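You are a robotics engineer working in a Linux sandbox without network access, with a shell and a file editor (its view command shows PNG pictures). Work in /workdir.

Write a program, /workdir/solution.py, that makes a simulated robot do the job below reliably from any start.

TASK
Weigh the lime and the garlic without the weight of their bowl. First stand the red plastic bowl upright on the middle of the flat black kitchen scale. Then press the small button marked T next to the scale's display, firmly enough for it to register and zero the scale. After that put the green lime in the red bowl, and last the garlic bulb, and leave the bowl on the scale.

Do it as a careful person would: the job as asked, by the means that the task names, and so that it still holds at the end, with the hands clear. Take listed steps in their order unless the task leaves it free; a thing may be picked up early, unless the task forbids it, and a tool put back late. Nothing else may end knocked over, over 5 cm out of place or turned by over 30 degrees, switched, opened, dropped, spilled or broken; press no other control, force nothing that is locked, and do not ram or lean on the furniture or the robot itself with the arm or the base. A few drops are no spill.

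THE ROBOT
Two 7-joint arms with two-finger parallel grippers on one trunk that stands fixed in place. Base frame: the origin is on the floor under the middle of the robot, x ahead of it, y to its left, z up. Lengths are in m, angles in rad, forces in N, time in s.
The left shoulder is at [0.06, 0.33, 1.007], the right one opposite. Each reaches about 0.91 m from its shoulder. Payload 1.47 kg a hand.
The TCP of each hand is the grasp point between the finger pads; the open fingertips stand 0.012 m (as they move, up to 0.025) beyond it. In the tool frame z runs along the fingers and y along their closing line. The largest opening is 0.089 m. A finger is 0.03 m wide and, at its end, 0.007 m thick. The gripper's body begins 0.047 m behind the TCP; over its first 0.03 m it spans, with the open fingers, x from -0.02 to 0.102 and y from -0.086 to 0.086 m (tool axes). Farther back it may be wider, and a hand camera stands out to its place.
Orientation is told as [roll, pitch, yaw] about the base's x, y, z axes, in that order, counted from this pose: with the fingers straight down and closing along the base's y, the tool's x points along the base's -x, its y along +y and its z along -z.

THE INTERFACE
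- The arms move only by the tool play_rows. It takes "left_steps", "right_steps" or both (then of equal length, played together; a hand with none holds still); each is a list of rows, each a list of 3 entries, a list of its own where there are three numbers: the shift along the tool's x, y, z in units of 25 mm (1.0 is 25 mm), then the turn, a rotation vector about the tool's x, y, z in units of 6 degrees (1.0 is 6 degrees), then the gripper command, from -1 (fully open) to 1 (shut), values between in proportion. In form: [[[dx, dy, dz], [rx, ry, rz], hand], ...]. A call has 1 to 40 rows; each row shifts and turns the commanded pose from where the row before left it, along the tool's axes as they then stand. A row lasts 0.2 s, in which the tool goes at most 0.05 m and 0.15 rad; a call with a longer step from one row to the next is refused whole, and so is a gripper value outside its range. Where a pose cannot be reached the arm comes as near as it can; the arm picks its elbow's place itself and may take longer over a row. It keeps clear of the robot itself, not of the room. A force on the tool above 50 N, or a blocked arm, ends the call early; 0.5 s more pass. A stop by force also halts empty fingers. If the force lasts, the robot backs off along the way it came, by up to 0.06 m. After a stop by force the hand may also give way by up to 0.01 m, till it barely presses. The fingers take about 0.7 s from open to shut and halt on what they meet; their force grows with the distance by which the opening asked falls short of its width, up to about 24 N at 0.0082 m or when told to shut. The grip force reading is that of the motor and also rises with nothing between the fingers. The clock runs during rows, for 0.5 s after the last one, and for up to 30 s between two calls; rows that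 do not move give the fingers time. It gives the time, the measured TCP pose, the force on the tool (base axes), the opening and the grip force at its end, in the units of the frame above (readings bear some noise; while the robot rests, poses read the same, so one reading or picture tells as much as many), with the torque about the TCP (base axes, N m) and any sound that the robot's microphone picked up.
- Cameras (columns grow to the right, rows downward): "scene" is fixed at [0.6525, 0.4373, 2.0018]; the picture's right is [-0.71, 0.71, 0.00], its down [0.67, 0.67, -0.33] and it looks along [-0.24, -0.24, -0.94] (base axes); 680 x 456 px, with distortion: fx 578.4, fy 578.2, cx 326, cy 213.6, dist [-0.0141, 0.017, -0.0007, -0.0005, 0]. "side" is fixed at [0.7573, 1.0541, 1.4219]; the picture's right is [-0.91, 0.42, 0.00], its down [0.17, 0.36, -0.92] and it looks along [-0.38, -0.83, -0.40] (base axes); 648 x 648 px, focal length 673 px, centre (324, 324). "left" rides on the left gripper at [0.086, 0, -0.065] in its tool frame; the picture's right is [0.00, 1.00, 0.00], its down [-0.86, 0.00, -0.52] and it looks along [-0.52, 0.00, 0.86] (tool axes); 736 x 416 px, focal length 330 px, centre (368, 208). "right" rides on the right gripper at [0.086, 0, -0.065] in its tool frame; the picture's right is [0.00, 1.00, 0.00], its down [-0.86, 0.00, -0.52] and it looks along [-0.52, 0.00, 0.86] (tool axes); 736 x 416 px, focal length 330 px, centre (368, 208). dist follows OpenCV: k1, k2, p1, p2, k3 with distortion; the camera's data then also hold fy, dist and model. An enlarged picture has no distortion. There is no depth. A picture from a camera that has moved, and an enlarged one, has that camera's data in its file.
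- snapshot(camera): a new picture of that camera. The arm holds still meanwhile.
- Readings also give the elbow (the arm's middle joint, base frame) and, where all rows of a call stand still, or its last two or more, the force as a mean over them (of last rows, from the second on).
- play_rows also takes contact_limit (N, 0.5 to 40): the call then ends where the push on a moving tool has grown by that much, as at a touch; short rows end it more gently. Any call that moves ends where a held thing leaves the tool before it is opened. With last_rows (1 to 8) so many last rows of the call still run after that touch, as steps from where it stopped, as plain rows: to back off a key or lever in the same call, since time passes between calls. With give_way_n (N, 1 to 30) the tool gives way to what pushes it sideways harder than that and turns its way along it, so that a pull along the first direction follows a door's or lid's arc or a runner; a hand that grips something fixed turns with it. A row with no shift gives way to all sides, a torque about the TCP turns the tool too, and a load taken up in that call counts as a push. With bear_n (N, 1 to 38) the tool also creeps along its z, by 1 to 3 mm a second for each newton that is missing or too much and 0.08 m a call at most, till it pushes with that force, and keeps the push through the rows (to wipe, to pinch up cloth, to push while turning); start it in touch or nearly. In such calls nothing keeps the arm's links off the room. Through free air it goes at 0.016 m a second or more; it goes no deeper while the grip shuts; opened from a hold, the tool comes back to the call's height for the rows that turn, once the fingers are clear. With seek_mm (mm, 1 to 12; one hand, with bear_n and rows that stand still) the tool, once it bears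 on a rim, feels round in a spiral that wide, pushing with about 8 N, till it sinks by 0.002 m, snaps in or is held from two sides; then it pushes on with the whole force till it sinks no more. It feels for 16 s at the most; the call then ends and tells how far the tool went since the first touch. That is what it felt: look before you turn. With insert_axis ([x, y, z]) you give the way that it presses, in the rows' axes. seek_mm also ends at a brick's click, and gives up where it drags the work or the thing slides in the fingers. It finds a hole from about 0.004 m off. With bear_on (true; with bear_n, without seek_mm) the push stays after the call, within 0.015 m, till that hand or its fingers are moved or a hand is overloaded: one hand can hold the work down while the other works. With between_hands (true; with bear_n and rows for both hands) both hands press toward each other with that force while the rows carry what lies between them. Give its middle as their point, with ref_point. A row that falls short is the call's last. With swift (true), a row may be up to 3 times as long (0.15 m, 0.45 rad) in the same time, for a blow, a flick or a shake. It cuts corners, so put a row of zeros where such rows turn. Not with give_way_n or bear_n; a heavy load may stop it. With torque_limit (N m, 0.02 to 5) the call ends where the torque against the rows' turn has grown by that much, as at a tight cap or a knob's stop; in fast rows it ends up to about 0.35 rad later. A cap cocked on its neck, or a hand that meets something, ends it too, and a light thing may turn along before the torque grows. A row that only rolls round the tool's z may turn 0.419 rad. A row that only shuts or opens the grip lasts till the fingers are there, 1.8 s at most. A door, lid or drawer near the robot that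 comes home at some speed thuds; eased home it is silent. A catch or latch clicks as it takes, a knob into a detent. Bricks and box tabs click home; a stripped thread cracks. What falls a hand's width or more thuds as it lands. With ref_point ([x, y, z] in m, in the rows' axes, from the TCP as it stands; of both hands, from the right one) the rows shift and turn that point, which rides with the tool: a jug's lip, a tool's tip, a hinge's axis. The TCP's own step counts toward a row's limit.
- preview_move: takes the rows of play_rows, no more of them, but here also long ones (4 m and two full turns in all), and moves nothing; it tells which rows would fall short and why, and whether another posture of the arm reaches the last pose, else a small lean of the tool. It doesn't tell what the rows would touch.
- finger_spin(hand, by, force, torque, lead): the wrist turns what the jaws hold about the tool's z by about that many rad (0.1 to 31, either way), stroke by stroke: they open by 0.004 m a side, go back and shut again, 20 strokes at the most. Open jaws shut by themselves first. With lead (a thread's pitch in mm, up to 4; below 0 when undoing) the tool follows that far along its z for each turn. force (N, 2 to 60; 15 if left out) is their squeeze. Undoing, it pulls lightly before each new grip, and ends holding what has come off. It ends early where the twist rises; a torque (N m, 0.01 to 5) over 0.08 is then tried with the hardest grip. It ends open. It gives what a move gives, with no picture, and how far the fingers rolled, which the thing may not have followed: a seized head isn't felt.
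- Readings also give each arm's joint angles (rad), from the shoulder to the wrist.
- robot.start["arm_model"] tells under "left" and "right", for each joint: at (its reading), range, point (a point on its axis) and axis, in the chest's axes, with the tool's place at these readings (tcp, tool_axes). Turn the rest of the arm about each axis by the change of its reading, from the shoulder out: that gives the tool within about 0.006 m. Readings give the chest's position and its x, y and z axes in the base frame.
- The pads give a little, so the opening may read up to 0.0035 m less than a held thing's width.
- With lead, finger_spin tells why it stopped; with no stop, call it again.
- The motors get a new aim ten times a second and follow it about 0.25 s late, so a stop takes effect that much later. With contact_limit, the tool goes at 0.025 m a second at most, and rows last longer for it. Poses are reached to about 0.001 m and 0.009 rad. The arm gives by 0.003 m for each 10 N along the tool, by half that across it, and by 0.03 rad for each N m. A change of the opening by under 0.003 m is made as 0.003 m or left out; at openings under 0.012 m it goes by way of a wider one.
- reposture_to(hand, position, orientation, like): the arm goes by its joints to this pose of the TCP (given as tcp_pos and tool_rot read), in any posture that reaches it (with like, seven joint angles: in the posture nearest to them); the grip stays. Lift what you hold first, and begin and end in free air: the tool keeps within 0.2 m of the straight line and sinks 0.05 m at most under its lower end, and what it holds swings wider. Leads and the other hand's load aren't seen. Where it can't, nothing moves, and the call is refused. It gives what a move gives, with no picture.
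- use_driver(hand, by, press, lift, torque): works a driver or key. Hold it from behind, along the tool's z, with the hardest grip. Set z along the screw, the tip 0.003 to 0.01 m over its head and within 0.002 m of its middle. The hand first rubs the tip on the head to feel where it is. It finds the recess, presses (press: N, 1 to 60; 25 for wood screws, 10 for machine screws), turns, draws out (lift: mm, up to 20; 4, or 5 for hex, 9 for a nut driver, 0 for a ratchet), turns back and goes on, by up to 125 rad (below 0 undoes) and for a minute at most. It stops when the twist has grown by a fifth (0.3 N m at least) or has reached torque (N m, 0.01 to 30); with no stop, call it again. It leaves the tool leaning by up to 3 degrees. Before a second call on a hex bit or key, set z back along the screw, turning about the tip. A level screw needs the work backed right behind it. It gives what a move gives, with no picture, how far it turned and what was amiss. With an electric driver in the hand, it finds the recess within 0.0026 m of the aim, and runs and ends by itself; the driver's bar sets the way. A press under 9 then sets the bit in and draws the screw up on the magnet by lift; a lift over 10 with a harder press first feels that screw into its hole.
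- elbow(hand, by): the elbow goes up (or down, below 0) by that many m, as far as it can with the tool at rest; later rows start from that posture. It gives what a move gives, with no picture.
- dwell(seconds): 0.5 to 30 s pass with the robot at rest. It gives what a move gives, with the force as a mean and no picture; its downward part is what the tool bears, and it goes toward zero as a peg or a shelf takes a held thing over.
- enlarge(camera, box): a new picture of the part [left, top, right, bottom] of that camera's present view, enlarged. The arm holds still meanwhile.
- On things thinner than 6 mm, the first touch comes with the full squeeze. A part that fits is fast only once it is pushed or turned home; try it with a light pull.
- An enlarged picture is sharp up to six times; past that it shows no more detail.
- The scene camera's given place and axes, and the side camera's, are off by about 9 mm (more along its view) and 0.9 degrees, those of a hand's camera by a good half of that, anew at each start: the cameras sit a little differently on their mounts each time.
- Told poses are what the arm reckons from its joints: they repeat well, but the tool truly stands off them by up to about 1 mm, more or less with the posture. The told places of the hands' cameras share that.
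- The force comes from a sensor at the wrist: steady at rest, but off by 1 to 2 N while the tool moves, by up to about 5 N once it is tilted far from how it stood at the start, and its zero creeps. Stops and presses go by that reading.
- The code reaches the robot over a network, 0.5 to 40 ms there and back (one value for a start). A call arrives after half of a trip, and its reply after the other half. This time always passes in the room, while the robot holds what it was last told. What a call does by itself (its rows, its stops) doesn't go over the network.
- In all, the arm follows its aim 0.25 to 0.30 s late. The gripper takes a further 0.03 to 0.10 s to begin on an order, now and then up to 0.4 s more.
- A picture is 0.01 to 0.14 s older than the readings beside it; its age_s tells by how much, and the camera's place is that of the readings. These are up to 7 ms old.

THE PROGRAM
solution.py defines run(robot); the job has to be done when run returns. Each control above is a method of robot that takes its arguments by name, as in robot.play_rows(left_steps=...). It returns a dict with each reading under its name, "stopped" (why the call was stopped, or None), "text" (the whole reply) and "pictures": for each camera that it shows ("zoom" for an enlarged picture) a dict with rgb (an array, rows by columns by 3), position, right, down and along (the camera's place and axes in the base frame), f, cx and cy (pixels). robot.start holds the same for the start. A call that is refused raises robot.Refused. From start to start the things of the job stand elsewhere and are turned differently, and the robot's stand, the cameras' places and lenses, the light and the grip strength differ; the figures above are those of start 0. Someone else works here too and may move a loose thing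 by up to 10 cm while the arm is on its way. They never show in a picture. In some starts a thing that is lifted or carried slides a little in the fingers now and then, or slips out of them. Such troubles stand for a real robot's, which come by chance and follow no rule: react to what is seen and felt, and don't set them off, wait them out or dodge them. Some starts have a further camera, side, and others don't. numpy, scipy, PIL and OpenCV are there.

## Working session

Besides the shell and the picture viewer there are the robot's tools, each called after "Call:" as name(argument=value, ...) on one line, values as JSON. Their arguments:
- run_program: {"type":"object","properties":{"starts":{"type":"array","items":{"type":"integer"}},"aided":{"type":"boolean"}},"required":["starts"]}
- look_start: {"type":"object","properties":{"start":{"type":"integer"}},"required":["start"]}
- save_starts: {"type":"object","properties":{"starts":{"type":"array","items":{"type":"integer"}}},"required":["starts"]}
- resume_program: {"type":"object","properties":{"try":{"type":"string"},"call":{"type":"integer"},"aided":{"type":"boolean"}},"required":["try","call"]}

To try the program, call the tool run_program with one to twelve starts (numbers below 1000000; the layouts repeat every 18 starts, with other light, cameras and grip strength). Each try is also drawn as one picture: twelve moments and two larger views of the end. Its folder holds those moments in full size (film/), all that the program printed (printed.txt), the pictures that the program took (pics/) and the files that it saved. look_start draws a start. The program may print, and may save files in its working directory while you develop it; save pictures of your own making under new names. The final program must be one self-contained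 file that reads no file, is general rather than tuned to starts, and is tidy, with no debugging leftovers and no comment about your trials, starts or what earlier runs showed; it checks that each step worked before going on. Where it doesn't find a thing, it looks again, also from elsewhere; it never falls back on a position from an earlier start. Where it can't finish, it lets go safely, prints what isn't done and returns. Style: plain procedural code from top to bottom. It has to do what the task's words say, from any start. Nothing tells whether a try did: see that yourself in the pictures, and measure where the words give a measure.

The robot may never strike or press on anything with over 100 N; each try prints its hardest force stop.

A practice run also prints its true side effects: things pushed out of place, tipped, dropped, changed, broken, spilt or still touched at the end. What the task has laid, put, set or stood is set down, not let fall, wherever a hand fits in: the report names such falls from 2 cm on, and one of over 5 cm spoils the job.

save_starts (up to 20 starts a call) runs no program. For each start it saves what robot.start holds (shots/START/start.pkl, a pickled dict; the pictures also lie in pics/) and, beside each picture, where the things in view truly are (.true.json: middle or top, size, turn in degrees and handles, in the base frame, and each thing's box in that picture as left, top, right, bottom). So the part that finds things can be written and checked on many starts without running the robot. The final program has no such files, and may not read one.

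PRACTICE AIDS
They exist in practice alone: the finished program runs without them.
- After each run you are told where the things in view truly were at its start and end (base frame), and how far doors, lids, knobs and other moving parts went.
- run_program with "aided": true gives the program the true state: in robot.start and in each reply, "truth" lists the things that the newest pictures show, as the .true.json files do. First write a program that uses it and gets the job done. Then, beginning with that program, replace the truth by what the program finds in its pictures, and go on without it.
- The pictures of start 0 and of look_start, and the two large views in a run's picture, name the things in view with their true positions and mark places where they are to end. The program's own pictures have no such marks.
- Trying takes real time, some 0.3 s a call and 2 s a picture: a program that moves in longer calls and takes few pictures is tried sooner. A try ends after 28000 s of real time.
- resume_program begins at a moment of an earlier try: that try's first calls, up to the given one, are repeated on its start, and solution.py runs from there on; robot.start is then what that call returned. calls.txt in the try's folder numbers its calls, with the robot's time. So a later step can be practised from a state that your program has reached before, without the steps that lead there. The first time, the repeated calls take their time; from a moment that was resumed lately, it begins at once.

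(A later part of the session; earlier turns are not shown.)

Call:
run_program(starts=[3015,3016,3017,3018,3019,3020,3021,3022,3023], aided=false)

```text
start 3015: the program ran to its end; ended at 205 s after 158 calls; force stops 0; side effects: none; picture: runs/015_start3015/film.png
truly, at the start (base frame, m): plastic bowl middle [0.565, 0.395, 0.93], turned 180.0 degrees; kitchen scale pan top [0.648, -0.23, 0.918], turned -90.0 degrees; kitchen scale tare button middle [0.544, -0.285, 0.919], slid to -0.0 (shut 0.0, open 0.002); lime middle [0.609, 0.065, 0.921], turned 16.0 degrees; garlic bulb middle [0.606, -0.078, 0.918], turned 161.0 degrees; cream jug middle [0.58, 0.23, 0.945], turned 90.0 degrees; tongs middle [0.54, 0.016, 0.915], turned 90.0 degrees; mixer beater middle [0.74, 0.08, 1.17], turned to -0.0 degrees (shut 0.0, open 360.0)
truly, at the end (base frame, m): plastic bowl middle [0.648, -0.229, 0.948], turned 125.0 degrees; kitchen scale pan top [0.648, -0.23, 0.918], turned -90.0 degrees; kitchen scale tare button middle [0.544, -0.285, 0.919], slid to -0.0 (shut 0.0, open 0.002); lime middle [0.634, -0.204, 0.946], turned -38.0 degrees; garlic bulb middle [0.66, -0.242, 0.943], turned 139.0 degrees; rice measuring cup middle [0.58, 0.53, 0.933], turned 90.0 degrees; cream jug middle [0.58, 0.23, 0.945], turned 90.0 degrees; empty drink can middle [0.34, -0.7, 1.101], turned -180.0 degrees; clay filter tap middle [0.715, -0.54, 1.088], turned to 0.0 degrees (shut 0.0, open 60.0); kitchen scale middle [0.63, -0.23, 0.909], turned -90.0 degrees; rice cooker heat dial middle [0.713, 0.4, 0.952], turned to 210.0 degrees (shut 210.0, open 0.0); empty drink can middle [0.255, -0.7, 1.101], turned -140.0 degrees; plastic beaker middle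 [0.69, -0.54, 0.958], turned 90.0 degrees; bread slice middle [0.581, 0.667, 0.917]; empty drink can middle [0.17, -0.7, 1.101], turned -100.0 degrees; rice cooker lid middle [0.843, 0.4, 1.115], turned -90.0 degrees
truly, parts that move: kitchen scale tare button slides from 0 (shut) to 2 (open) mm: -0 at the start, -0 to 2 on the way, -0 at the end; mixer beater turns from 0 (shut) to 360 (open) degrees: -0 at the start, -0 to -0 on the way, -0 at the end; rice cooker heat dial turns from 210 (shut) to 0 (open) degrees: 210 at the start, 210 to 210 on the way, 210 at the end; clay filter tap turns from 0 (shut) to 60 (open) degrees: 0 at the start, 0 to 0 on the way, 0 at the end; mixer head turns from 0 (shut) to 55 (open) degrees: 55 at the start, 55 to 55 on the way, 55 at the end; torch switch turns from -10 (shut) to 10 (open) degrees: -10 at the start, -10 to -10 on the way, -10 at the end; toaster browning dial turns from 0 (shut) to 250 (open) degrees: 100 at the start, 100 to 100 on the way, 100 at the end; toaster lever slides from 0 (shut) to 76 (open) mm: -0 at the start, -0 to -0 on the way, -0 at the end
The lime and the garlic are in the bowl on the zeroed scale.

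start 3016: the program ran to its end; ended at 290 s after 219 calls; force stops 0; side effects: none; picture: runs/015_start3016/film.png
truly, at the start (base frame, m): plastic bowl middle [0.609, 0.331, 0.93], turned 8.0 degrees; kitchen scale pan top [0.698, -0.28, 0.918], turned -90.0 degrees; kitchen scale tare button middle [0.594, -0.335, 0.919], slid to -0.0 (shut 0.0, open 0.002); lime middle [0.678, 0.052, 0.921], turned 85.0 degrees; garlic bulb middle [0.731, -0.151, 0.918], turned -176.0 degrees; tongs middle [0.59, -0.034, 0.915], turned 90.0 degrees; bread slice middle [0.631, 0.617, 0.917]; rice measuring cup middle [0.63, 0.48, 0.933], turned 90.0 degrees; bread board middle [0.63, 0.675, 0.905], turned 92.0 degrees; bread slice middle [0.631, 0.732, 0.917]
truly, at the end (base frame, m): plastic bowl middle [0.696, -0.276, 0.948], turned -37.0 degrees; kitchen scale pan top [0.698, -0.28, 0.918], turned -90.0 degrees; kitchen scale tare button middle [0.594, -0.335, 0.919], slid to -0.0 (shut 0.0, open 0.002); lime middle [0.713, -0.251, 0.946], turned -20.0 degrees; garlic bulb middle [0.684, -0.289, 0.939], turned -133.0 degrees; rice measuring cup middle [0.63, 0.48, 0.933], turned 90.0 degrees; kitchen scale middle [0.68, -0.28, 0.909], turned -90.0 degrees; cream jug middle [0.63, 0.18, 0.945], turned 90.0 degrees; bread slice middle [0.631, 0.617, 0.917]; rice cooker heat dial middle [0.763, 0.35, 0.952], turned to 210.0 degrees (shut 210.0, open 0.0); clay filter tap middle [0.765, -0.59, 1.088], turned to 0.0 degrees (shut 0.0, open 60.0); empty drink can middle [0.39, -0.75, 1.101], turned -180.0 degrees; plastic beaker middle [0.74, -0.59, 0.958], turned 90.0 degrees; empty drink can middle [0.305, -0.75, 1.101], turned -140.0 degrees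; bread board middle [0.63, 0.675, 0.905], turned 92.0 degrees; toaster browning dial middle [0.742, 0.61, 0.938], turned to 100.0 degrees (shut 0.0, open 250.0)
truly, parts that move: kitchen scale tare button slides from 0 (shut) to 2 (open) mm: -0 at the start, -0 to 2 on the way, -0 at the end; rice cooker heat dial turns from 210 (shut) to 0 (open) degrees: 210 at the start, 210 to 210 on the way, 210 at the end; clay filter tap turns from 0 (shut) to 60 (open) degrees: 0 at the start, 0 to 0 on the way, 0 at the end; toaster browning dial turns from 0 (shut) to 250 (open) degrees: 100 at the start, 100 to 100 on the way, 100 at the end; mixer beater turns from 0 (shut) to 360 (open) degrees: -0 at the start, -0 to -0 on the way, -0 at the end; mixer head turns from 0 (shut) to 55 (open) degrees: 55 at the start, 55 to 55 on the way, 55 at the end; torch switch turns from -10 (shut) to 10 (open) degrees: -10 at the start, -10 to -10 on the way, -10 at the end; toaster cancel button slides from 0 (shut) to 2 (open) mm: -0 at the start, -0 to -0 on the way, -0 at the end
The load slipped out of the right hand.
The lime and the garlic are in the bowl on the zeroed scale.

start 3017: the program ran to its end; ended at 202 s after 158 calls; force stops 0; side effects: none; picture: runs/015_start3017/film.png
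truly, at the start (base frame, m): plastic bowl middle [0.559, 0.378, 0.93], turned 79.0 degrees; kitchen scale pan top [0.648, -0.23, 0.918], turned -90.0 degrees; kitchen scale tare button middle [0.544, -0.285, 0.919], slid to -0.0 (shut 0.0, open 0.002); lime middle [0.628, 0.103, 0.921], turned 85.0 degrees; garlic bulb middle [0.608, -0.019, 0.918], turned 155.0 degrees; tongs middle [0.54, 0.016, 0.915], turned 90.0 degrees
truly, at the end (base frame, m): plastic bowl middle [0.646, -0.23, 0.948], turned 29.0 degrees; kitchen scale pan top [0.648, -0.23, 0.918], turned -90.0 degrees; kitchen scale tare button middle [0.544, -0.285, 0.919], slid to -0.0 (shut 0.0, open 0.002); lime middle [0.664, -0.205, 0.946], turned -27.0 degrees; garlic bulb middle [0.629, -0.246, 0.943], turned -158.0 degrees; rice measuring cup middle [0.58, 0.53, 0.933], turned 90.0 degrees; cream jug middle [0.58, 0.23, 0.945], turned 90.0 degrees; empty drink can middle [0.34, -0.7, 1.101], turned -180.0 degrees; clay filter tap middle [0.715, -0.54, 1.088], turned to 0.0 degrees (shut 0.0, open 60.0); kitchen scale middle [0.63, -0.23, 0.909], turned -90.0 degrees; rice cooker heat dial middle [0.713, 0.4, 0.952], turned to 210.0 degrees (shut 210.0, open 0.0); plastic beaker middle [0.69, -0.54, 0.958], turned 90.0 degrees; bread slice middle [0.581, 0.667, 0.917]; rice cooker lid middle [0.843, 0.4, 1.115], turned -90.0 degrees; toaster browning dial middle [0.691, 0.66, 0.938], turned to 100.0 degrees (shut 0.0, open 250.0); bread board middle [0.58, 0.725, 0.905], turned 92.0 degrees
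truly, parts that move: kitchen scale tare button slides from 0 (shut) to 2 (open) mm: -0 at the start, -0 to 2 on the way, -0 at the end; mixer beater turns from 0 (shut) to 360 (open) degrees: -0 at the start, -0 to -0 on the way, -0 at the end; rice cooker heat dial turns from 210 (shut) to 0 (open) degrees: 210 at the start, 210 to 210 on the way, 210 at the end; clay filter tap turns from 0 (shut) to 60 (open) degrees: 0 at the start, 0 to 0 on the way, 0 at the end; toaster browning dial turns from 0 (shut) to 250 (open) degrees: 100 at the start, 100 to 100 on the way, 100 at the end; mixer head turns from 0 (shut) to 55 (open) degrees: 55 at the start, 55 to 55 on the way, 55 at the end; torch switch turns from -10 (shut) to 10 (open) degrees: -10 at the start, -10 to -10 on the way, -10 at the end; toaster cancel button slides from 0 (shut) to 2 (open) mm: -0 at the start, -0 to -0 on the way, -0 at the end
The lime and the garlic are in the bowl on the zeroed scale.

start 3018: the program ran to its end; ended at 208 s after 162 calls; force stops 0; side effects: none; picture: runs/015_start3018/film.png
truly, at the start (base frame, m): plastic bowl middle [0.65, 0.38, 0.93], turned 90.0 degrees; kitchen scale pan top [0.698, -0.23, 0.918], turned -90.0 degrees; kitchen scale tare button middle [0.594, -0.285, 0.919], slid to -0.0 (shut 0.0, open 0.002); lime middle [0.703, -0.07, 0.921], turned 93.0 degrees; garlic bulb middle [0.669, 0.011, 0.918], turned 70.0 degrees; cream jug middle [0.63, 0.23, 0.945], turned 90.0 degrees; tongs middle [0.59, 0.016, 0.915], turned 90.0 degrees; mixer beater middle [0.79, 0.08, 1.17], turned to -0.0 degrees (shut 0.0, open 360.0)
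truly, at the end (base frame, m): plastic bowl middle [0.695, -0.224, 0.948], turned 44.0 degrees; kitchen scale pan top [0.698, -0.23, 0.918], turned -90.0 degrees; kitchen scale tare button middle [0.594, -0.285, 0.919], slid to -0.0 (shut 0.0, open 0.002); lime middle [0.706, -0.197, 0.946], turned 64.0 degrees; garlic bulb middle [0.703, -0.243, 0.943], turned -8.0 degrees; rice measuring cup middle [0.63, 0.53, 0.933], turned 90.0 degrees; cream jug middle [0.63, 0.23, 0.945], turned 90.0 degrees; empty drink can middle [0.39, -0.7, 1.101], turned -180.0 degrees; clay filter tap middle [0.765, -0.54, 1.088], turned to 0.0 degrees (shut 0.0, open 60.0); kitchen scale middle [0.68, -0.23, 0.909], turned -90.0 degrees; rice cooker heat dial middle [0.763, 0.4, 0.952], turned to 210.0 degrees (shut 210.0, open 0.0); empty drink can middle [0.305, -0.7, 1.101], turned -140.0 degrees; plastic beaker middle [0.74, -0.54, 0.958], turned 90.0 degrees; bread slice middle [0.631, 0.667, 0.917]; empty drink can middle [0.22, -0.7, 1.101], turned -100.0 degrees; rice cooker lid middle [0.893, 0.4, 1.115], turned -90.0 degrees
truly, parts that move: kitchen scale tare button slides from 0 (shut) to 2 (open) mm: -0 at the start, -0 to 2 on the way, -0 at the end; mixer beater turns from 0 (shut) to 360 (open) degrees: -0 at the start, -0 to -0 on the way, -0 at the end; clay filter tap turns from 0 (shut) to 60 (open) degrees: 0 at the start, 0 to 0 on the way, 0 at the end; rice cooker heat dial turns from 210 (shut) to 0 (open) degrees: 210 at the start, 210 to 210 on the way, 210 at the end; toaster browning dial turns from 0 (shut) to 250 (open) degrees: 100 at the start, 100 to 100 on the way, 100 at the end; toaster cancel button slides from 0 (shut) to 2 (open) mm: -0 at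 the start, -0 to -0 on the way, -0 at the end; counter top drawer slides from 0 (shut) to 360 (open) mm: 0 at the start, 0 to 0 on the way, 0 at the end
The lime and the garlic are in the bowl on the zeroed scale.

start 3019: the program ran to its end; ended at 207 s after 160 calls; force stops 0; side effects: none; picture: runs/015_start3019/film.png
truly, at the start (base frame, m): plastic bowl middle [0.6, 0.38, 0.93], turned 90.0 degrees; kitchen scale pan top [0.648, -0.23, 0.918], turned -90.0 degrees; kitchen scale tare button middle [0.544, -0.285, 0.919], slid to -0.0 (shut 0.0, open 0.002); lime middle [0.615, 0.125, 0.921], turned 3.0 degrees; garlic bulb middle [0.62, -0.032, 0.918], turned 24.0 degrees; bread slice middle [0.581, 0.667, 0.917]; rice measuring cup middle [0.58, 0.53, 0.933], turned 90.0 degrees; bread board middle [0.58, 0.725, 0.905], turned 92.0 degrees; tongs middle [0.54, 0.016, 0.915], turned 90.0 degrees; bread slice middle [0.581, 0.782, 0.917]; kitchen scale middle [0.63, -0.23, 0.909], turned -90.0 degrees; mixer beater middle [0.74, 0.08, 1.17], turned to -0.0 degrees (shut 0.0, open 360.0); toaster browning dial middle [0.692, 0.66, 0.938], turned to 100.0 degrees (shut 0.0, open 250.0)
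truly, at the end (base frame, m): plastic bowl middle [0.647, -0.23, 0.948], turned 41.0 degrees; kitchen scale pan top [0.648, -0.23, 0.918], turned -90.0 degrees; kitchen scale tare button middle [0.544, -0.285, 0.919], slid to -0.0 (shut 0.0, open 0.002); lime middle [0.633, -0.21, 0.946], turned -55.0 degrees; garlic bulb middle [0.668, -0.243, 0.943], turned 7.0 degrees; rice measuring cup middle [0.58, 0.53, 0.933], turned 90.0 degrees; cream jug middle [0.58, 0.23, 0.945], turned 90.0 degrees; empty drink can middle [0.34, -0.7, 1.101], turned -180.0 degrees; clay filter tap middle [0.715, -0.54, 1.088], turned to 0.0 degrees (shut 0.0, open 60.0); kitchen scale middle [0.63, -0.23, 0.909], turned -90.0 degrees; rice cooker heat dial middle [0.713, 0.4, 0.952], turned to 210.0 degrees (shut 210.0, open 0.0); empty drink can middle [0.255, -0.7, 1.101], turned -140.0 degrees; plastic beaker middle [0.69, -0.54, 0.958], turned 90.0 degrees; bread slice middle [0.581, 0.667, 0.917]; empty drink can middle [0.17, -0.7, 1.101], turned -100.0 degrees; rice cooker lid middle [0.843, 0.4, 1.115], turned -90.0 degrees
truly, parts that move: kitchen scale tare button slides from 0 (shut) to 2 (open) mm: -0 at the start, -0 to 2 on the way, -0 at the end; mixer beater turns from 0 (shut) to 360 (open) degrees: -0 at the start, -0 to -0 on the way, -0 at the end; toaster browning dial turns from 0 (shut) to 250 (open) degrees: 100 at the start, 100 to 100 on the way, 100 at the end; rice cooker heat dial turns from 210 (shut) to 0 (open) degrees: 210 at the start, 210 to 210 on the way, 210 at the end; clay filter tap turns from 0 (shut) to 60 (open) degrees: 0 at the start, 0 to 0 on the way, 0 at the end; mixer head turns from 0 (shut) to 55 (open) degrees: 55 at the start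, 55 to 55 on the way, 55 at the end; torch switch turns from -10 (shut) to 10 (open) degrees: -10 at the start, -10 to -10 on the way, -10 at the end; toaster lever slides from 0 (shut) to 76 (open) mm: -0 at the start, -0 to -0 on the way, -0 at the end
The lime and the garlic are in the bowl on the zeroed scale.

start 3020: the program ran to its end; ended at 209 s after 160 calls; force stops 0; side effects: none; picture: runs/015_start3020/film.png
truly, at the start (base frame, m): plastic bowl middle [0.55, 0.43, 0.93], turned 90.0 degrees; kitchen scale pan top [0.598, -0.18, 0.918], turned -90.0 degrees; kitchen scale tare button middle [0.494, -0.235, 0.919], slid to -0.0 (shut 0.0, open 0.002); lime middle [0.553, 0.057, 0.921], turned 19.0 degrees; garlic bulb middle [0.61, -0.048, 0.918], turned 73.0 degrees; cream jug middle [0.53, 0.28, 0.945], turned 90.0 degrees; tongs middle [0.49, 0.066, 0.915], turned 90.0 degrees; mixer beater middle [0.69, 0.13, 1.17], turned to -0.0 degrees (shut 0.0, open 360.0); kitchen scale middle [0.58, -0.18, 0.909], turned -90.0 degrees
truly, at the end (base frame, m): plastic bowl middle [0.596, -0.176, 0.948], turned 21.0 degrees; kitchen scale pan top [0.598, -0.18, 0.918], turned -90.0 degrees; kitchen scale tare button middle [0.494, -0.235, 0.919], slid to -0.0 (shut 0.0, open 0.002); lime middle [0.568, -0.174, 0.946], turned 22.0 degrees; garlic bulb middle [0.618, -0.177, 0.943], turned -41.0 degrees; cream jug middle [0.53, 0.28, 0.945], turned 90.0 degrees; clay filter tap middle [0.665, -0.49, 1.088], turned to 0.0 degrees (shut 0.0, open 60.0); rice measuring cup middle [0.53, 0.58, 0.933], turned 90.0 degrees; plastic beaker middle [0.64, -0.49, 0.958], turned 90.0 degrees; rice cooker heat dial middle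 [0.663, 0.45, 0.952], turned to 210.0 degrees (shut 210.0, open 0.0); kitchen scale middle [0.58, -0.18, 0.909], turned -90.0 degrees; mixer beater middle [0.69, 0.13, 1.17], turned to -0.0 degrees (shut 0.0, open 360.0); rice cooker lid middle [0.793, 0.45, 1.115], turned -90.0 degrees; bread slice middle [0.531, 0.717, 0.917]; tongs middle [0.49, 0.066, 0.915], turned 90.0 degrees; clay filter jar middle [0.772, -0.49, 1.11], turned -90.0 degrees
truly, parts that move: kitchen scale tare button slides from 0 (shut) to 2 (open) mm: -0 at the start, -0 to 2 on the way, -0 at the end; mixer beater turns from 0 (shut) to 360 (open) degrees: -0 at the start, -0 to -0 on the way, -0 at the end; clay filter tap turns from 0 (shut) to 60 (open) degrees: 0 at the start, 0 to 0 on the way, 0 at the end; rice cooker heat dial turns from 210 (shut) to 0 (open) degrees: 210 at the start, 210 to 210 on the way, 210 at the end; mixer head turns from 0 (shut) to 55 (open) degrees: 55 at the start, 55 to 55 on the way, 55 at the end; torch switch turns from -10 (shut) to 10 (open) degrees: -10 at the start, -10 to -10 on the way, -10 at the end; counter top drawer slides from 0 (shut) to 360 (open) mm: 0 at the start, 0 to 0 on the way, 0 at the end; toaster browning dial turns from 0 (shut) to 250 (open) degrees: 100 at the start, 100 to 100 on the way, 100 at the end
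The lime and the garlic are in the bowl on the zeroed scale.

start 3021: the program ran to its end; ended at 209 s after 158 calls; force stops 0; side effects: none; picture: runs/015_start3021/film.png
truly, at the start (base frame, m): plastic bowl middle [0.589, 0.373, 0.93], turned -179.0 degrees; kitchen scale pan top [0.648, -0.23, 0.918], turned -90.0 degrees; kitchen scale tare button middle [0.544, -0.285, 0.919], slid to -0.0 (shut 0.0, open 0.002); lime middle [0.628, 0.102, 0.921], turned 85.0 degrees; garlic bulb middle [0.694, -0.098, 0.918], turned -157.0 degrees; cream jug middle [0.58, 0.23, 0.945], turned 90.0 degrees; mixer beater middle [0.74, 0.08, 1.17], turned to -0.0 degrees (shut 0.0, open 360.0); tongs middle [0.54, 0.016, 0.915], turned 90.0 degrees; kitchen scale middle [0.63, -0.23, 0.909], turned -90.0 degrees
truly, at the end (base frame, m): plastic bowl middle [0.648, -0.23, 0.948], turned 127.0 degrees; kitchen scale pan top [0.648, -0.23, 0.918], turned -90.0 degrees; kitchen scale tare button middle [0.544, -0.285, 0.919], slid to -0.0 (shut 0.0, open 0.002); lime middle [0.632, -0.209, 0.946], turned 29.0 degrees; garlic bulb middle [0.667, -0.235, 0.943], turned 71.0 degrees; rice measuring cup middle [0.58, 0.53, 0.933], turned 90.0 degrees; cream jug middle [0.58, 0.23, 0.945], turned 90.0 degrees; empty drink can middle [0.34, -0.7, 1.101], turned -180.0 degrees; clay filter tap middle [0.715, -0.54, 1.088], turned to 0.0 degrees (shut 0.0, open 60.0); kitchen scale middle [0.63, -0.23, 0.909], turned -90.0 degrees; rice cooker heat dial middle [0.713, 0.4, 0.952], turned to 210.0 degrees (shut 210.0, open 0.0); empty drink can middle [0.255, -0.7, 1.101], turned -140.0 degrees; plastic beaker middle [0.69, -0.54, 0.958], turned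 90.0 degrees; bread slice middle [0.581, 0.667, 0.917]; empty drink can middle [0.17, -0.7, 1.101], turned -100.0 degrees; rice cooker lid middle [0.843, 0.4, 1.115], turned -90.0 degrees
truly, parts that move: kitchen scale tare button slides from 0 (shut) to 2 (open) mm: -0 at the start, -0 to 2 on the way, -0 at the end; mixer beater turns from 0 (shut) to 360 (open) degrees: -0 at the start, -0 to -0 on the way, -0 at the end; rice cooker heat dial turns from 210 (shut) to 0 (open) degrees: 210 at the start, 210 to 210 on the way, 210 at the end; clay filter tap turns from 0 (shut) to 60 (open) degrees: 0 at the start, 0 to 0 on the way, 0 at the end; mixer head turns from 0 (shut) to 55 (open) degrees: 55 at the start, 55 to 55 on the way, 55 at the end; torch switch turns from -10 (shut) to 10 (open) degrees: -10 at the start, -10 to -10 on the way, -10 at the end; toaster browning dial turns from 0 (shut) to 250 (open) degrees: 100 at the start, 100 to 100 on the way, 100 at the end; toaster cancel button slides from 0 (shut) to 2 (open) mm: -0 at the start, -0 to -0 on the way, -0 at the end
The lime and the garlic are in the bowl on the zeroed scale.

start 3022: the program ran to its end; ended at 207 s after 158 calls; force stops 0; side effects: none; picture: runs/015_start3022/film.png
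truly, at the start (base frame, m): plastic bowl middle [0.621, 0.429, 0.93], turned -8.0 degrees; kitchen scale pan top [0.648, -0.18, 0.918], turned -90.0 degrees; kitchen scale tare button middle [0.544, -0.235, 0.919], slid to -0.0 (shut 0.0, open 0.002); lime middle [0.604, 0.086, 0.922], turned -72.0 degrees; garlic bulb middle [0.692, -0.038, 0.918], turned 36.0 degrees; tongs middle [0.54, 0.066, 0.915], turned 90.0 degrees; rice measuring cup middle [0.58, 0.58, 0.933], turned 90.0 degrees; kitchen scale middle [0.63, -0.18, 0.909], turned -90.0 degrees; bread slice middle [0.581, 0.717, 0.917]; bread board middle [0.58, 0.775, 0.905], turned 92.0 degrees; bread slice middle [0.581, 0.832, 0.917]
truly, at the end (base frame, m): plastic bowl middle [0.645, -0.179, 0.948], turned -58.0 degrees; kitchen scale pan top [0.648, -0.18, 0.918], turned -90.0 degrees; kitchen scale tare button middle [0.544, -0.235, 0.919], slid to -0.0 (shut 0.0, open 0.002); lime middle [0.617, -0.173, 0.946], turned -58.0 degrees; garlic bulb middle [0.665, -0.172, 0.943], turned -73.0 degrees; empty drink can middle [0.34, -0.65, 1.101], turned -180.0 degrees; cream jug middle [0.58, 0.28, 0.945], turned 90.0 degrees; empty drink can middle [0.255, -0.65, 1.101], turned -140.0 degrees; clay filter tap middle [0.715, -0.49, 1.088], turned to 0.0 degrees (shut 0.0, open 60.0); rice measuring cup middle [0.58, 0.58, 0.933], turned 90.0 degrees; plastic beaker middle [0.69, -0.49, 0.958], turned 90.0 degrees; rice cooker heat dial middle [0.713, 0.45, 0.952], turned to 210.0 degrees (shut 210.0, open 0.0); empty drink can middle [0.17, -0.65, 1.101], turned -100.0 degrees; kitchen scale middle [0.63, -0.18, 0.909], turned -90.0 degrees; mixer beater middle [0.74, 0.13, 1.17], turned to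 -0.0 degrees (shut 0.0, open 360.0); rice cooker lid middle [0.843, 0.45, 1.115], turned -90.0 degrees
truly, parts that move: kitchen scale tare button slides from 0 (shut) to 2 (open) mm: -0 at the start, -0 to 2 on the way, -0 at the end; mixer beater turns from 0 (shut) to 360 (open) degrees: -0 at the start, -0 to -0 on the way, -0 at the end; clay filter tap turns from 0 (shut) to 60 (open) degrees: 0 at the start, 0 to 0 on the way, 0 at the end; rice cooker heat dial turns from 210 (shut) to 0 (open) degrees: 210 at the start, 210 to 210 on the way, 210 at the end; mixer head turns from 0 (shut) to 55 (open) degrees: 55 at the start, 55 to 55 on the way, 55 at the end; torch switch turns from -10 (shut) to 10 (open) degrees: -10 at the start, -10 to -10 on the way, -10 at the end; toaster browning dial turns from 0 (shut) to 250 (open) degrees: 100 at the start, 100 to 100 on the way, 100 at the end; toaster lever slides from 0 (shut) to 76 (open) mm: -0 at the start, -0 to -0 on the way, -0 at the end
The lime and the garlic are in the bowl on the zeroed scale.

start 3023: the program ran to its end; ended at 205 s after 160 calls; force stops 0; side effects: none; picture: runs/015_start3023/film.png
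truly, at the start (base frame, m): plastic bowl middle [0.521, 0.426, 0.93], turned -101.0 degrees; kitchen scale pan top [0.598, -0.18, 0.918], turned -90.0 degrees; kitchen scale tare button middle [0.494, -0.235, 0.919], slid to -0.0 (shut 0.0, open 0.002); lime middle [0.559, 0.095, 0.921], turned -44.0 degrees; garlic bulb middle [0.594, -0.026, 0.918], turned 163.0 degrees; mixer beater middle [0.69, 0.13, 1.17], turned to -0.0 degrees (shut 0.0, open 360.0); cream jug middle [0.53, 0.28, 0.945], turned 90.0 degrees; tongs middle [0.49, 0.066, 0.915], turned 90.0 degrees
truly, at the end (base frame, m): plastic bowl middle [0.595, -0.181, 0.948], turned -158.0 degrees; kitchen scale pan top [0.598, -0.18, 0.918], turned -90.0 degrees; kitchen scale tare button middle [0.494, -0.235, 0.919], slid to -0.0 (shut 0.0, open 0.002); lime middle [0.586, -0.157, 0.946], turned -94.0 degrees; garlic bulb middle [0.599, -0.202, 0.943], turned 154.0 degrees; empty drink can middle [0.29, -0.65, 1.101], turned -180.0 degrees; cream jug middle [0.53, 0.28, 0.945], turned 90.0 degrees; empty drink can middle [0.205, -0.65, 1.101], turned -140.0 degrees; clay filter tap middle [0.665, -0.49, 1.088], turned to 0.0 degrees (shut 0.0, open 60.0); rice measuring cup middle [0.53, 0.58, 0.933], turned 90.0 degrees; plastic beaker middle [0.64, -0.49, 0.958], turned 90.0 degrees; rice cooker heat dial middle [0.663, 0.45, 0.952], turned to 210.0 degrees (shut 210.0, open 0.0); empty drink can middle [0.12, -0.65, 1.101], turned -100.0 degrees; kitchen scale middle [0.58, -0.18, 0.909], turned -90.0 degrees; mixer beater middle [0.69, 0.13, 1.17], turned to -0.0 degrees (shut 0.0, open 360.0); rice cooker lid middle [0.793, 0.45, 1.115], turned -90.0 degrees
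truly, parts that move: kitchen scale tare button slides from 0 (shut) to 2 (open) mm: -0 at the start, -0 to 2 on the way, -0 at the end; mixer beater turns from 0 (shut) to 360 (open) degrees: -0 at the start, -0 to -0 on the way, -0 at the end; clay filter tap turns from 0 (shut) to 60 (open) degrees: 0 at the start, 0 to 0 on the way, 0 at the end; rice cooker heat dial turns from 210 (shut) to 0 (open) degrees: 210 at the start, 210 to 210 on the way, 210 at the end; mixer head turns from 0 (shut) to 55 (open) degrees: 55 at the start, 55 to 55 on the way, 55 at the end; torch switch turns from -10 (shut) to 10 (open) degrees: -10 at the start, -10 to -10 on the way, -10 at the end; toaster browning dial turns from 0 (shut) to 250 (open) degrees: 100 at the start, 100 to 100 on the way, 100 at the end; toaster lever slides from 0 (shut) to 76 (open) mm: -0 at the start, -0 to -0 on the way, -0 at the end
The lime and the garlic are in the bowl on the zeroed scale.
```

```bash
cd /workdir && cmp solution.py solution_final_v1.py && echo same && ls runs | tail -25 && cat runs/015_start3016/printed.txt && ls runs/015_start3016 runs/015_start3016/pics | head -150; cat dev.py
```

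```text
same
012_start208
012_start210
012_start211
012_start212
012_start213
013_start208
013_start211
014_start3006
014_start3007
014_start3008
014_start3009
014_start3010
014_start3011
014_start3012
014_start3013
014_start3014
015_start3015
015_start3016
015_start3017
015_start3018
015_start3019
015_start3020
015_start3021
015_start3022
015_start3023
The load slipped out of the right hand.
The lime and the garlic are in the bowl on the zeroed scale.
runs/015_start3016:
calls.txt
film
film.png
pics
printed.txt
solution.py

runs/015_start3016/pics:
000_left.json
000_left.png
000_right.json
000_right.png
000_scene.json
000_scene.png
000_side.json
000_side.png
003_left.json
003_left.png
004_right.json
004_right.png
006_left.json
006_left.png
007_right.json
007_right.png
010_left.json
010_left.png
011_right.json
011_right.png
014_left.json
014_left.png
015_right.json
015_right.png
017_left.json
017_left.png
018_right.json
018_right.png
020_left.json
020_left.png
021_right.json
021_right.png
024_left.json
024_left.png
025_right.json
025_right.png
028_left.json
028_left.png
029_right.json
029_right.png
032_left.json
032_left.png
037_left.json
037_left.png
038_right.json
038_right.png
040_left.json
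040_left.png
041_right.json
041_right.png
043_left.json
043_left.png
044_right.json
044_right.png
047_left.json
047_left.png
048_right.json
048_right.png
050_left.json
050_left.png
051_right.json
051_right.png
055_left.json
055_left.png
056_right.json
056_right.png
059_left.json
059_left.png
066_right.json
066_right.png
076_left.json
076_left.png
077_right.json
077_right.png
080_left.json
080_left.png
081_right.json
081_right.png
083_left.json
083_left.png
084_right.json
084_right.png
086_left.json
086_left.png
087_right.json
087_right.png
090_left.json
090_left.png
091_right.json
091_right.png
094_left.json
094_left.png
095_right.json
095_right.png
098_right.json
098_right.png
106_right.json
106_right.png
111_left.json
111_left.png
112_right.json
112_right.png
114_left.json
114_left.png
115_right.json
115_right.png
118_left.json
118_left.png
119_right.json
119_right.png
121_left.json
121_left.png
122_right.json
122_right.png
124_left.json
124_left.png
125_right.json
125_right.png
129_left.json
129_left.png
130_right.json
130_right.png
134_right.json
134_right.png
141_right.json
141_right.png
143_right.json
143_right.png
154_left.json
154_left.png
155_right.json
155_right.png
157_left.json
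157_left.png
158_right.json
158_right.png
161_left.json
161_left.png
162_right.json
162_right.png
164_left.json
import pickle,glob,time,sys
import numpy as np,cv2
np.set_printoptions(precision=4,suppress=True,linewidth=170)
for f in sorted(glob.glob('src/[a-x]_*.py')): exec(compile(open(f).read(),f,'exec'))
_av=as_view
def as_view(p,h):
    v=_av(p,h);v['rgb']=p['rgb'];return v
def load(run):
    log=pickle.load(open(run+'/log.pkl','rb'))
    class R: start=log[0][2]
    T={t['name']:t for l in log for t in l[2]['truth']}
    job={'robot':R,'now':dict(log[-1][2]),'model':R.start['arm_model'],'mount':{'left':np.zeros(6),'right':np.zeros(6)}}
    A=[as_view(r['pictures'][c],c) for t,c,r in log if t=='a']
    B=[as_view(r['pictures'][c],c) for t,c,r in log if t=='b']
    return job,A,B,T
def loadc(run):
    import os
    job,A,B,T=load(run);f='cache/'+run.split('/')[-1]
    if not os.path.exists(f):
        job['top'],job['edge']=find_counter([(A[0],A[2]),(A[1],A[3])]);calibrate(job,A+B)
        pickle.dump({k:job[k] for k in('top','edge','mount')},open(f,'wb'))
    job.update(pickle.load(open(f,'rb')))
    for v in A+B: remount(v,job['mount'][v['hand']])
    return job,A,B,T
def true_heights(job,T,skip=()):
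    o=np.array(T['kitchen scale pan']['top'])-[0.648,-0.18,0.918]
    X=map_corner(job)[0]+CELL*np.indices(MAP_SHAPE)[0]-o[0];Y=map_corner(job)[1]+CELL*np.indices(MAP_SHAPE)[1]-o[1]
    H=np.zeros(MAP_SHAPE,np.float32)
    def cyl(x,y,r,h): m=np.hypot(X-x,Y-y)<r;H[m]=np.maximum(H[m],h)
    def box(x0,x1,y0,y1,r,h):
        m=np.hypot(np.maximum(np.maximum(x0+r-X,X-x1+r),0),np.maximum(np.maximum(y0+r-Y,Y-y1+r),0))<r;H[m]=np.maximum(H[m],h)
    cyl(.58,.28,.036,.09);cyl(.58,.58,.033,.065);cyl(.77,.13,.084,.128);cyl(.74,.13,.035,.29);cyl(.843,.45,.118,.2);cyl(.718,.45,.018,.07)
    box(.66,.96,.03,.23,.012,.028);box(.52,.74,-.265,-.095,.02,.018);cyl(.69,-.49,.037,.115);box(.8,.88,.30,.34,.005,.16)
    for s in np.linspace(0,1,100):
        cyl(.54+s*.05,-.06+s*.255,.004,.03);cyl(.54-s*.013,-.06+s*.26,.004,.03)
    for n,r,h in(('plastic bowl',.08,.061),('lime',.024,.044),('garlic bulb',.023,.038)):
        if n not in skip: c=T[n]['centre']-o;cyl(c[0],c[1],r,h)
    return H
def draw_map(H,Ht=None):
    im=cv2.applyColorMap((np.clip(H/0.13,0,1)**0.7*255).astype(np.uint8),cv2.COLORMAP_TURBO)
    if Ht is not None: im[cv2.dilate(Ht,np.ones((2,2)))!=Ht]=255
    return im[::-1,::-1]
def scene_of(run,a,b):
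    import os
    f='cache/%s_%d'%(run.split('/')[-1],a)
    L,job,start=pickle.load(open(run+'/log.pkl','rb'))
    class R: pass
    R.start=start;job['robot']=R;job['now']=L[b-1][3];job['failed']=[]
    V=[remount(as_view(p,h),job['mount'][h]) for h,p,T,n in L[a:b]]
    T={t['name']:t for l in L[a:b] for t in l[2] or []}
    if not os.path.exists(f):
        scene={"bowl": find_bowl(job,V), "scale": find_scale(job,V)};scene.update({n:find_food(job,V,n) for n in FOOD})
        for n in FOOD:
            if scene[n][2]<job['top']+FOOD[n]['rest']+.006: scene[n][2]=job['top']+FOOD[n]['rest']
        pickle.dump(scene,open(f,'wb'))
    scene=pickle.load(open(f,'rb'));scene['heights']=clutter_heights(job,V,{n:scene[n] for n in FOOD})
    return job,V,scene,T
def before_plan(run,what):
    import re
    b=int(re.search(what+r' \[pics (\d+)',open(run+'/trace.txt').read()).group(1));return scene_of(run,b-10,b)
```

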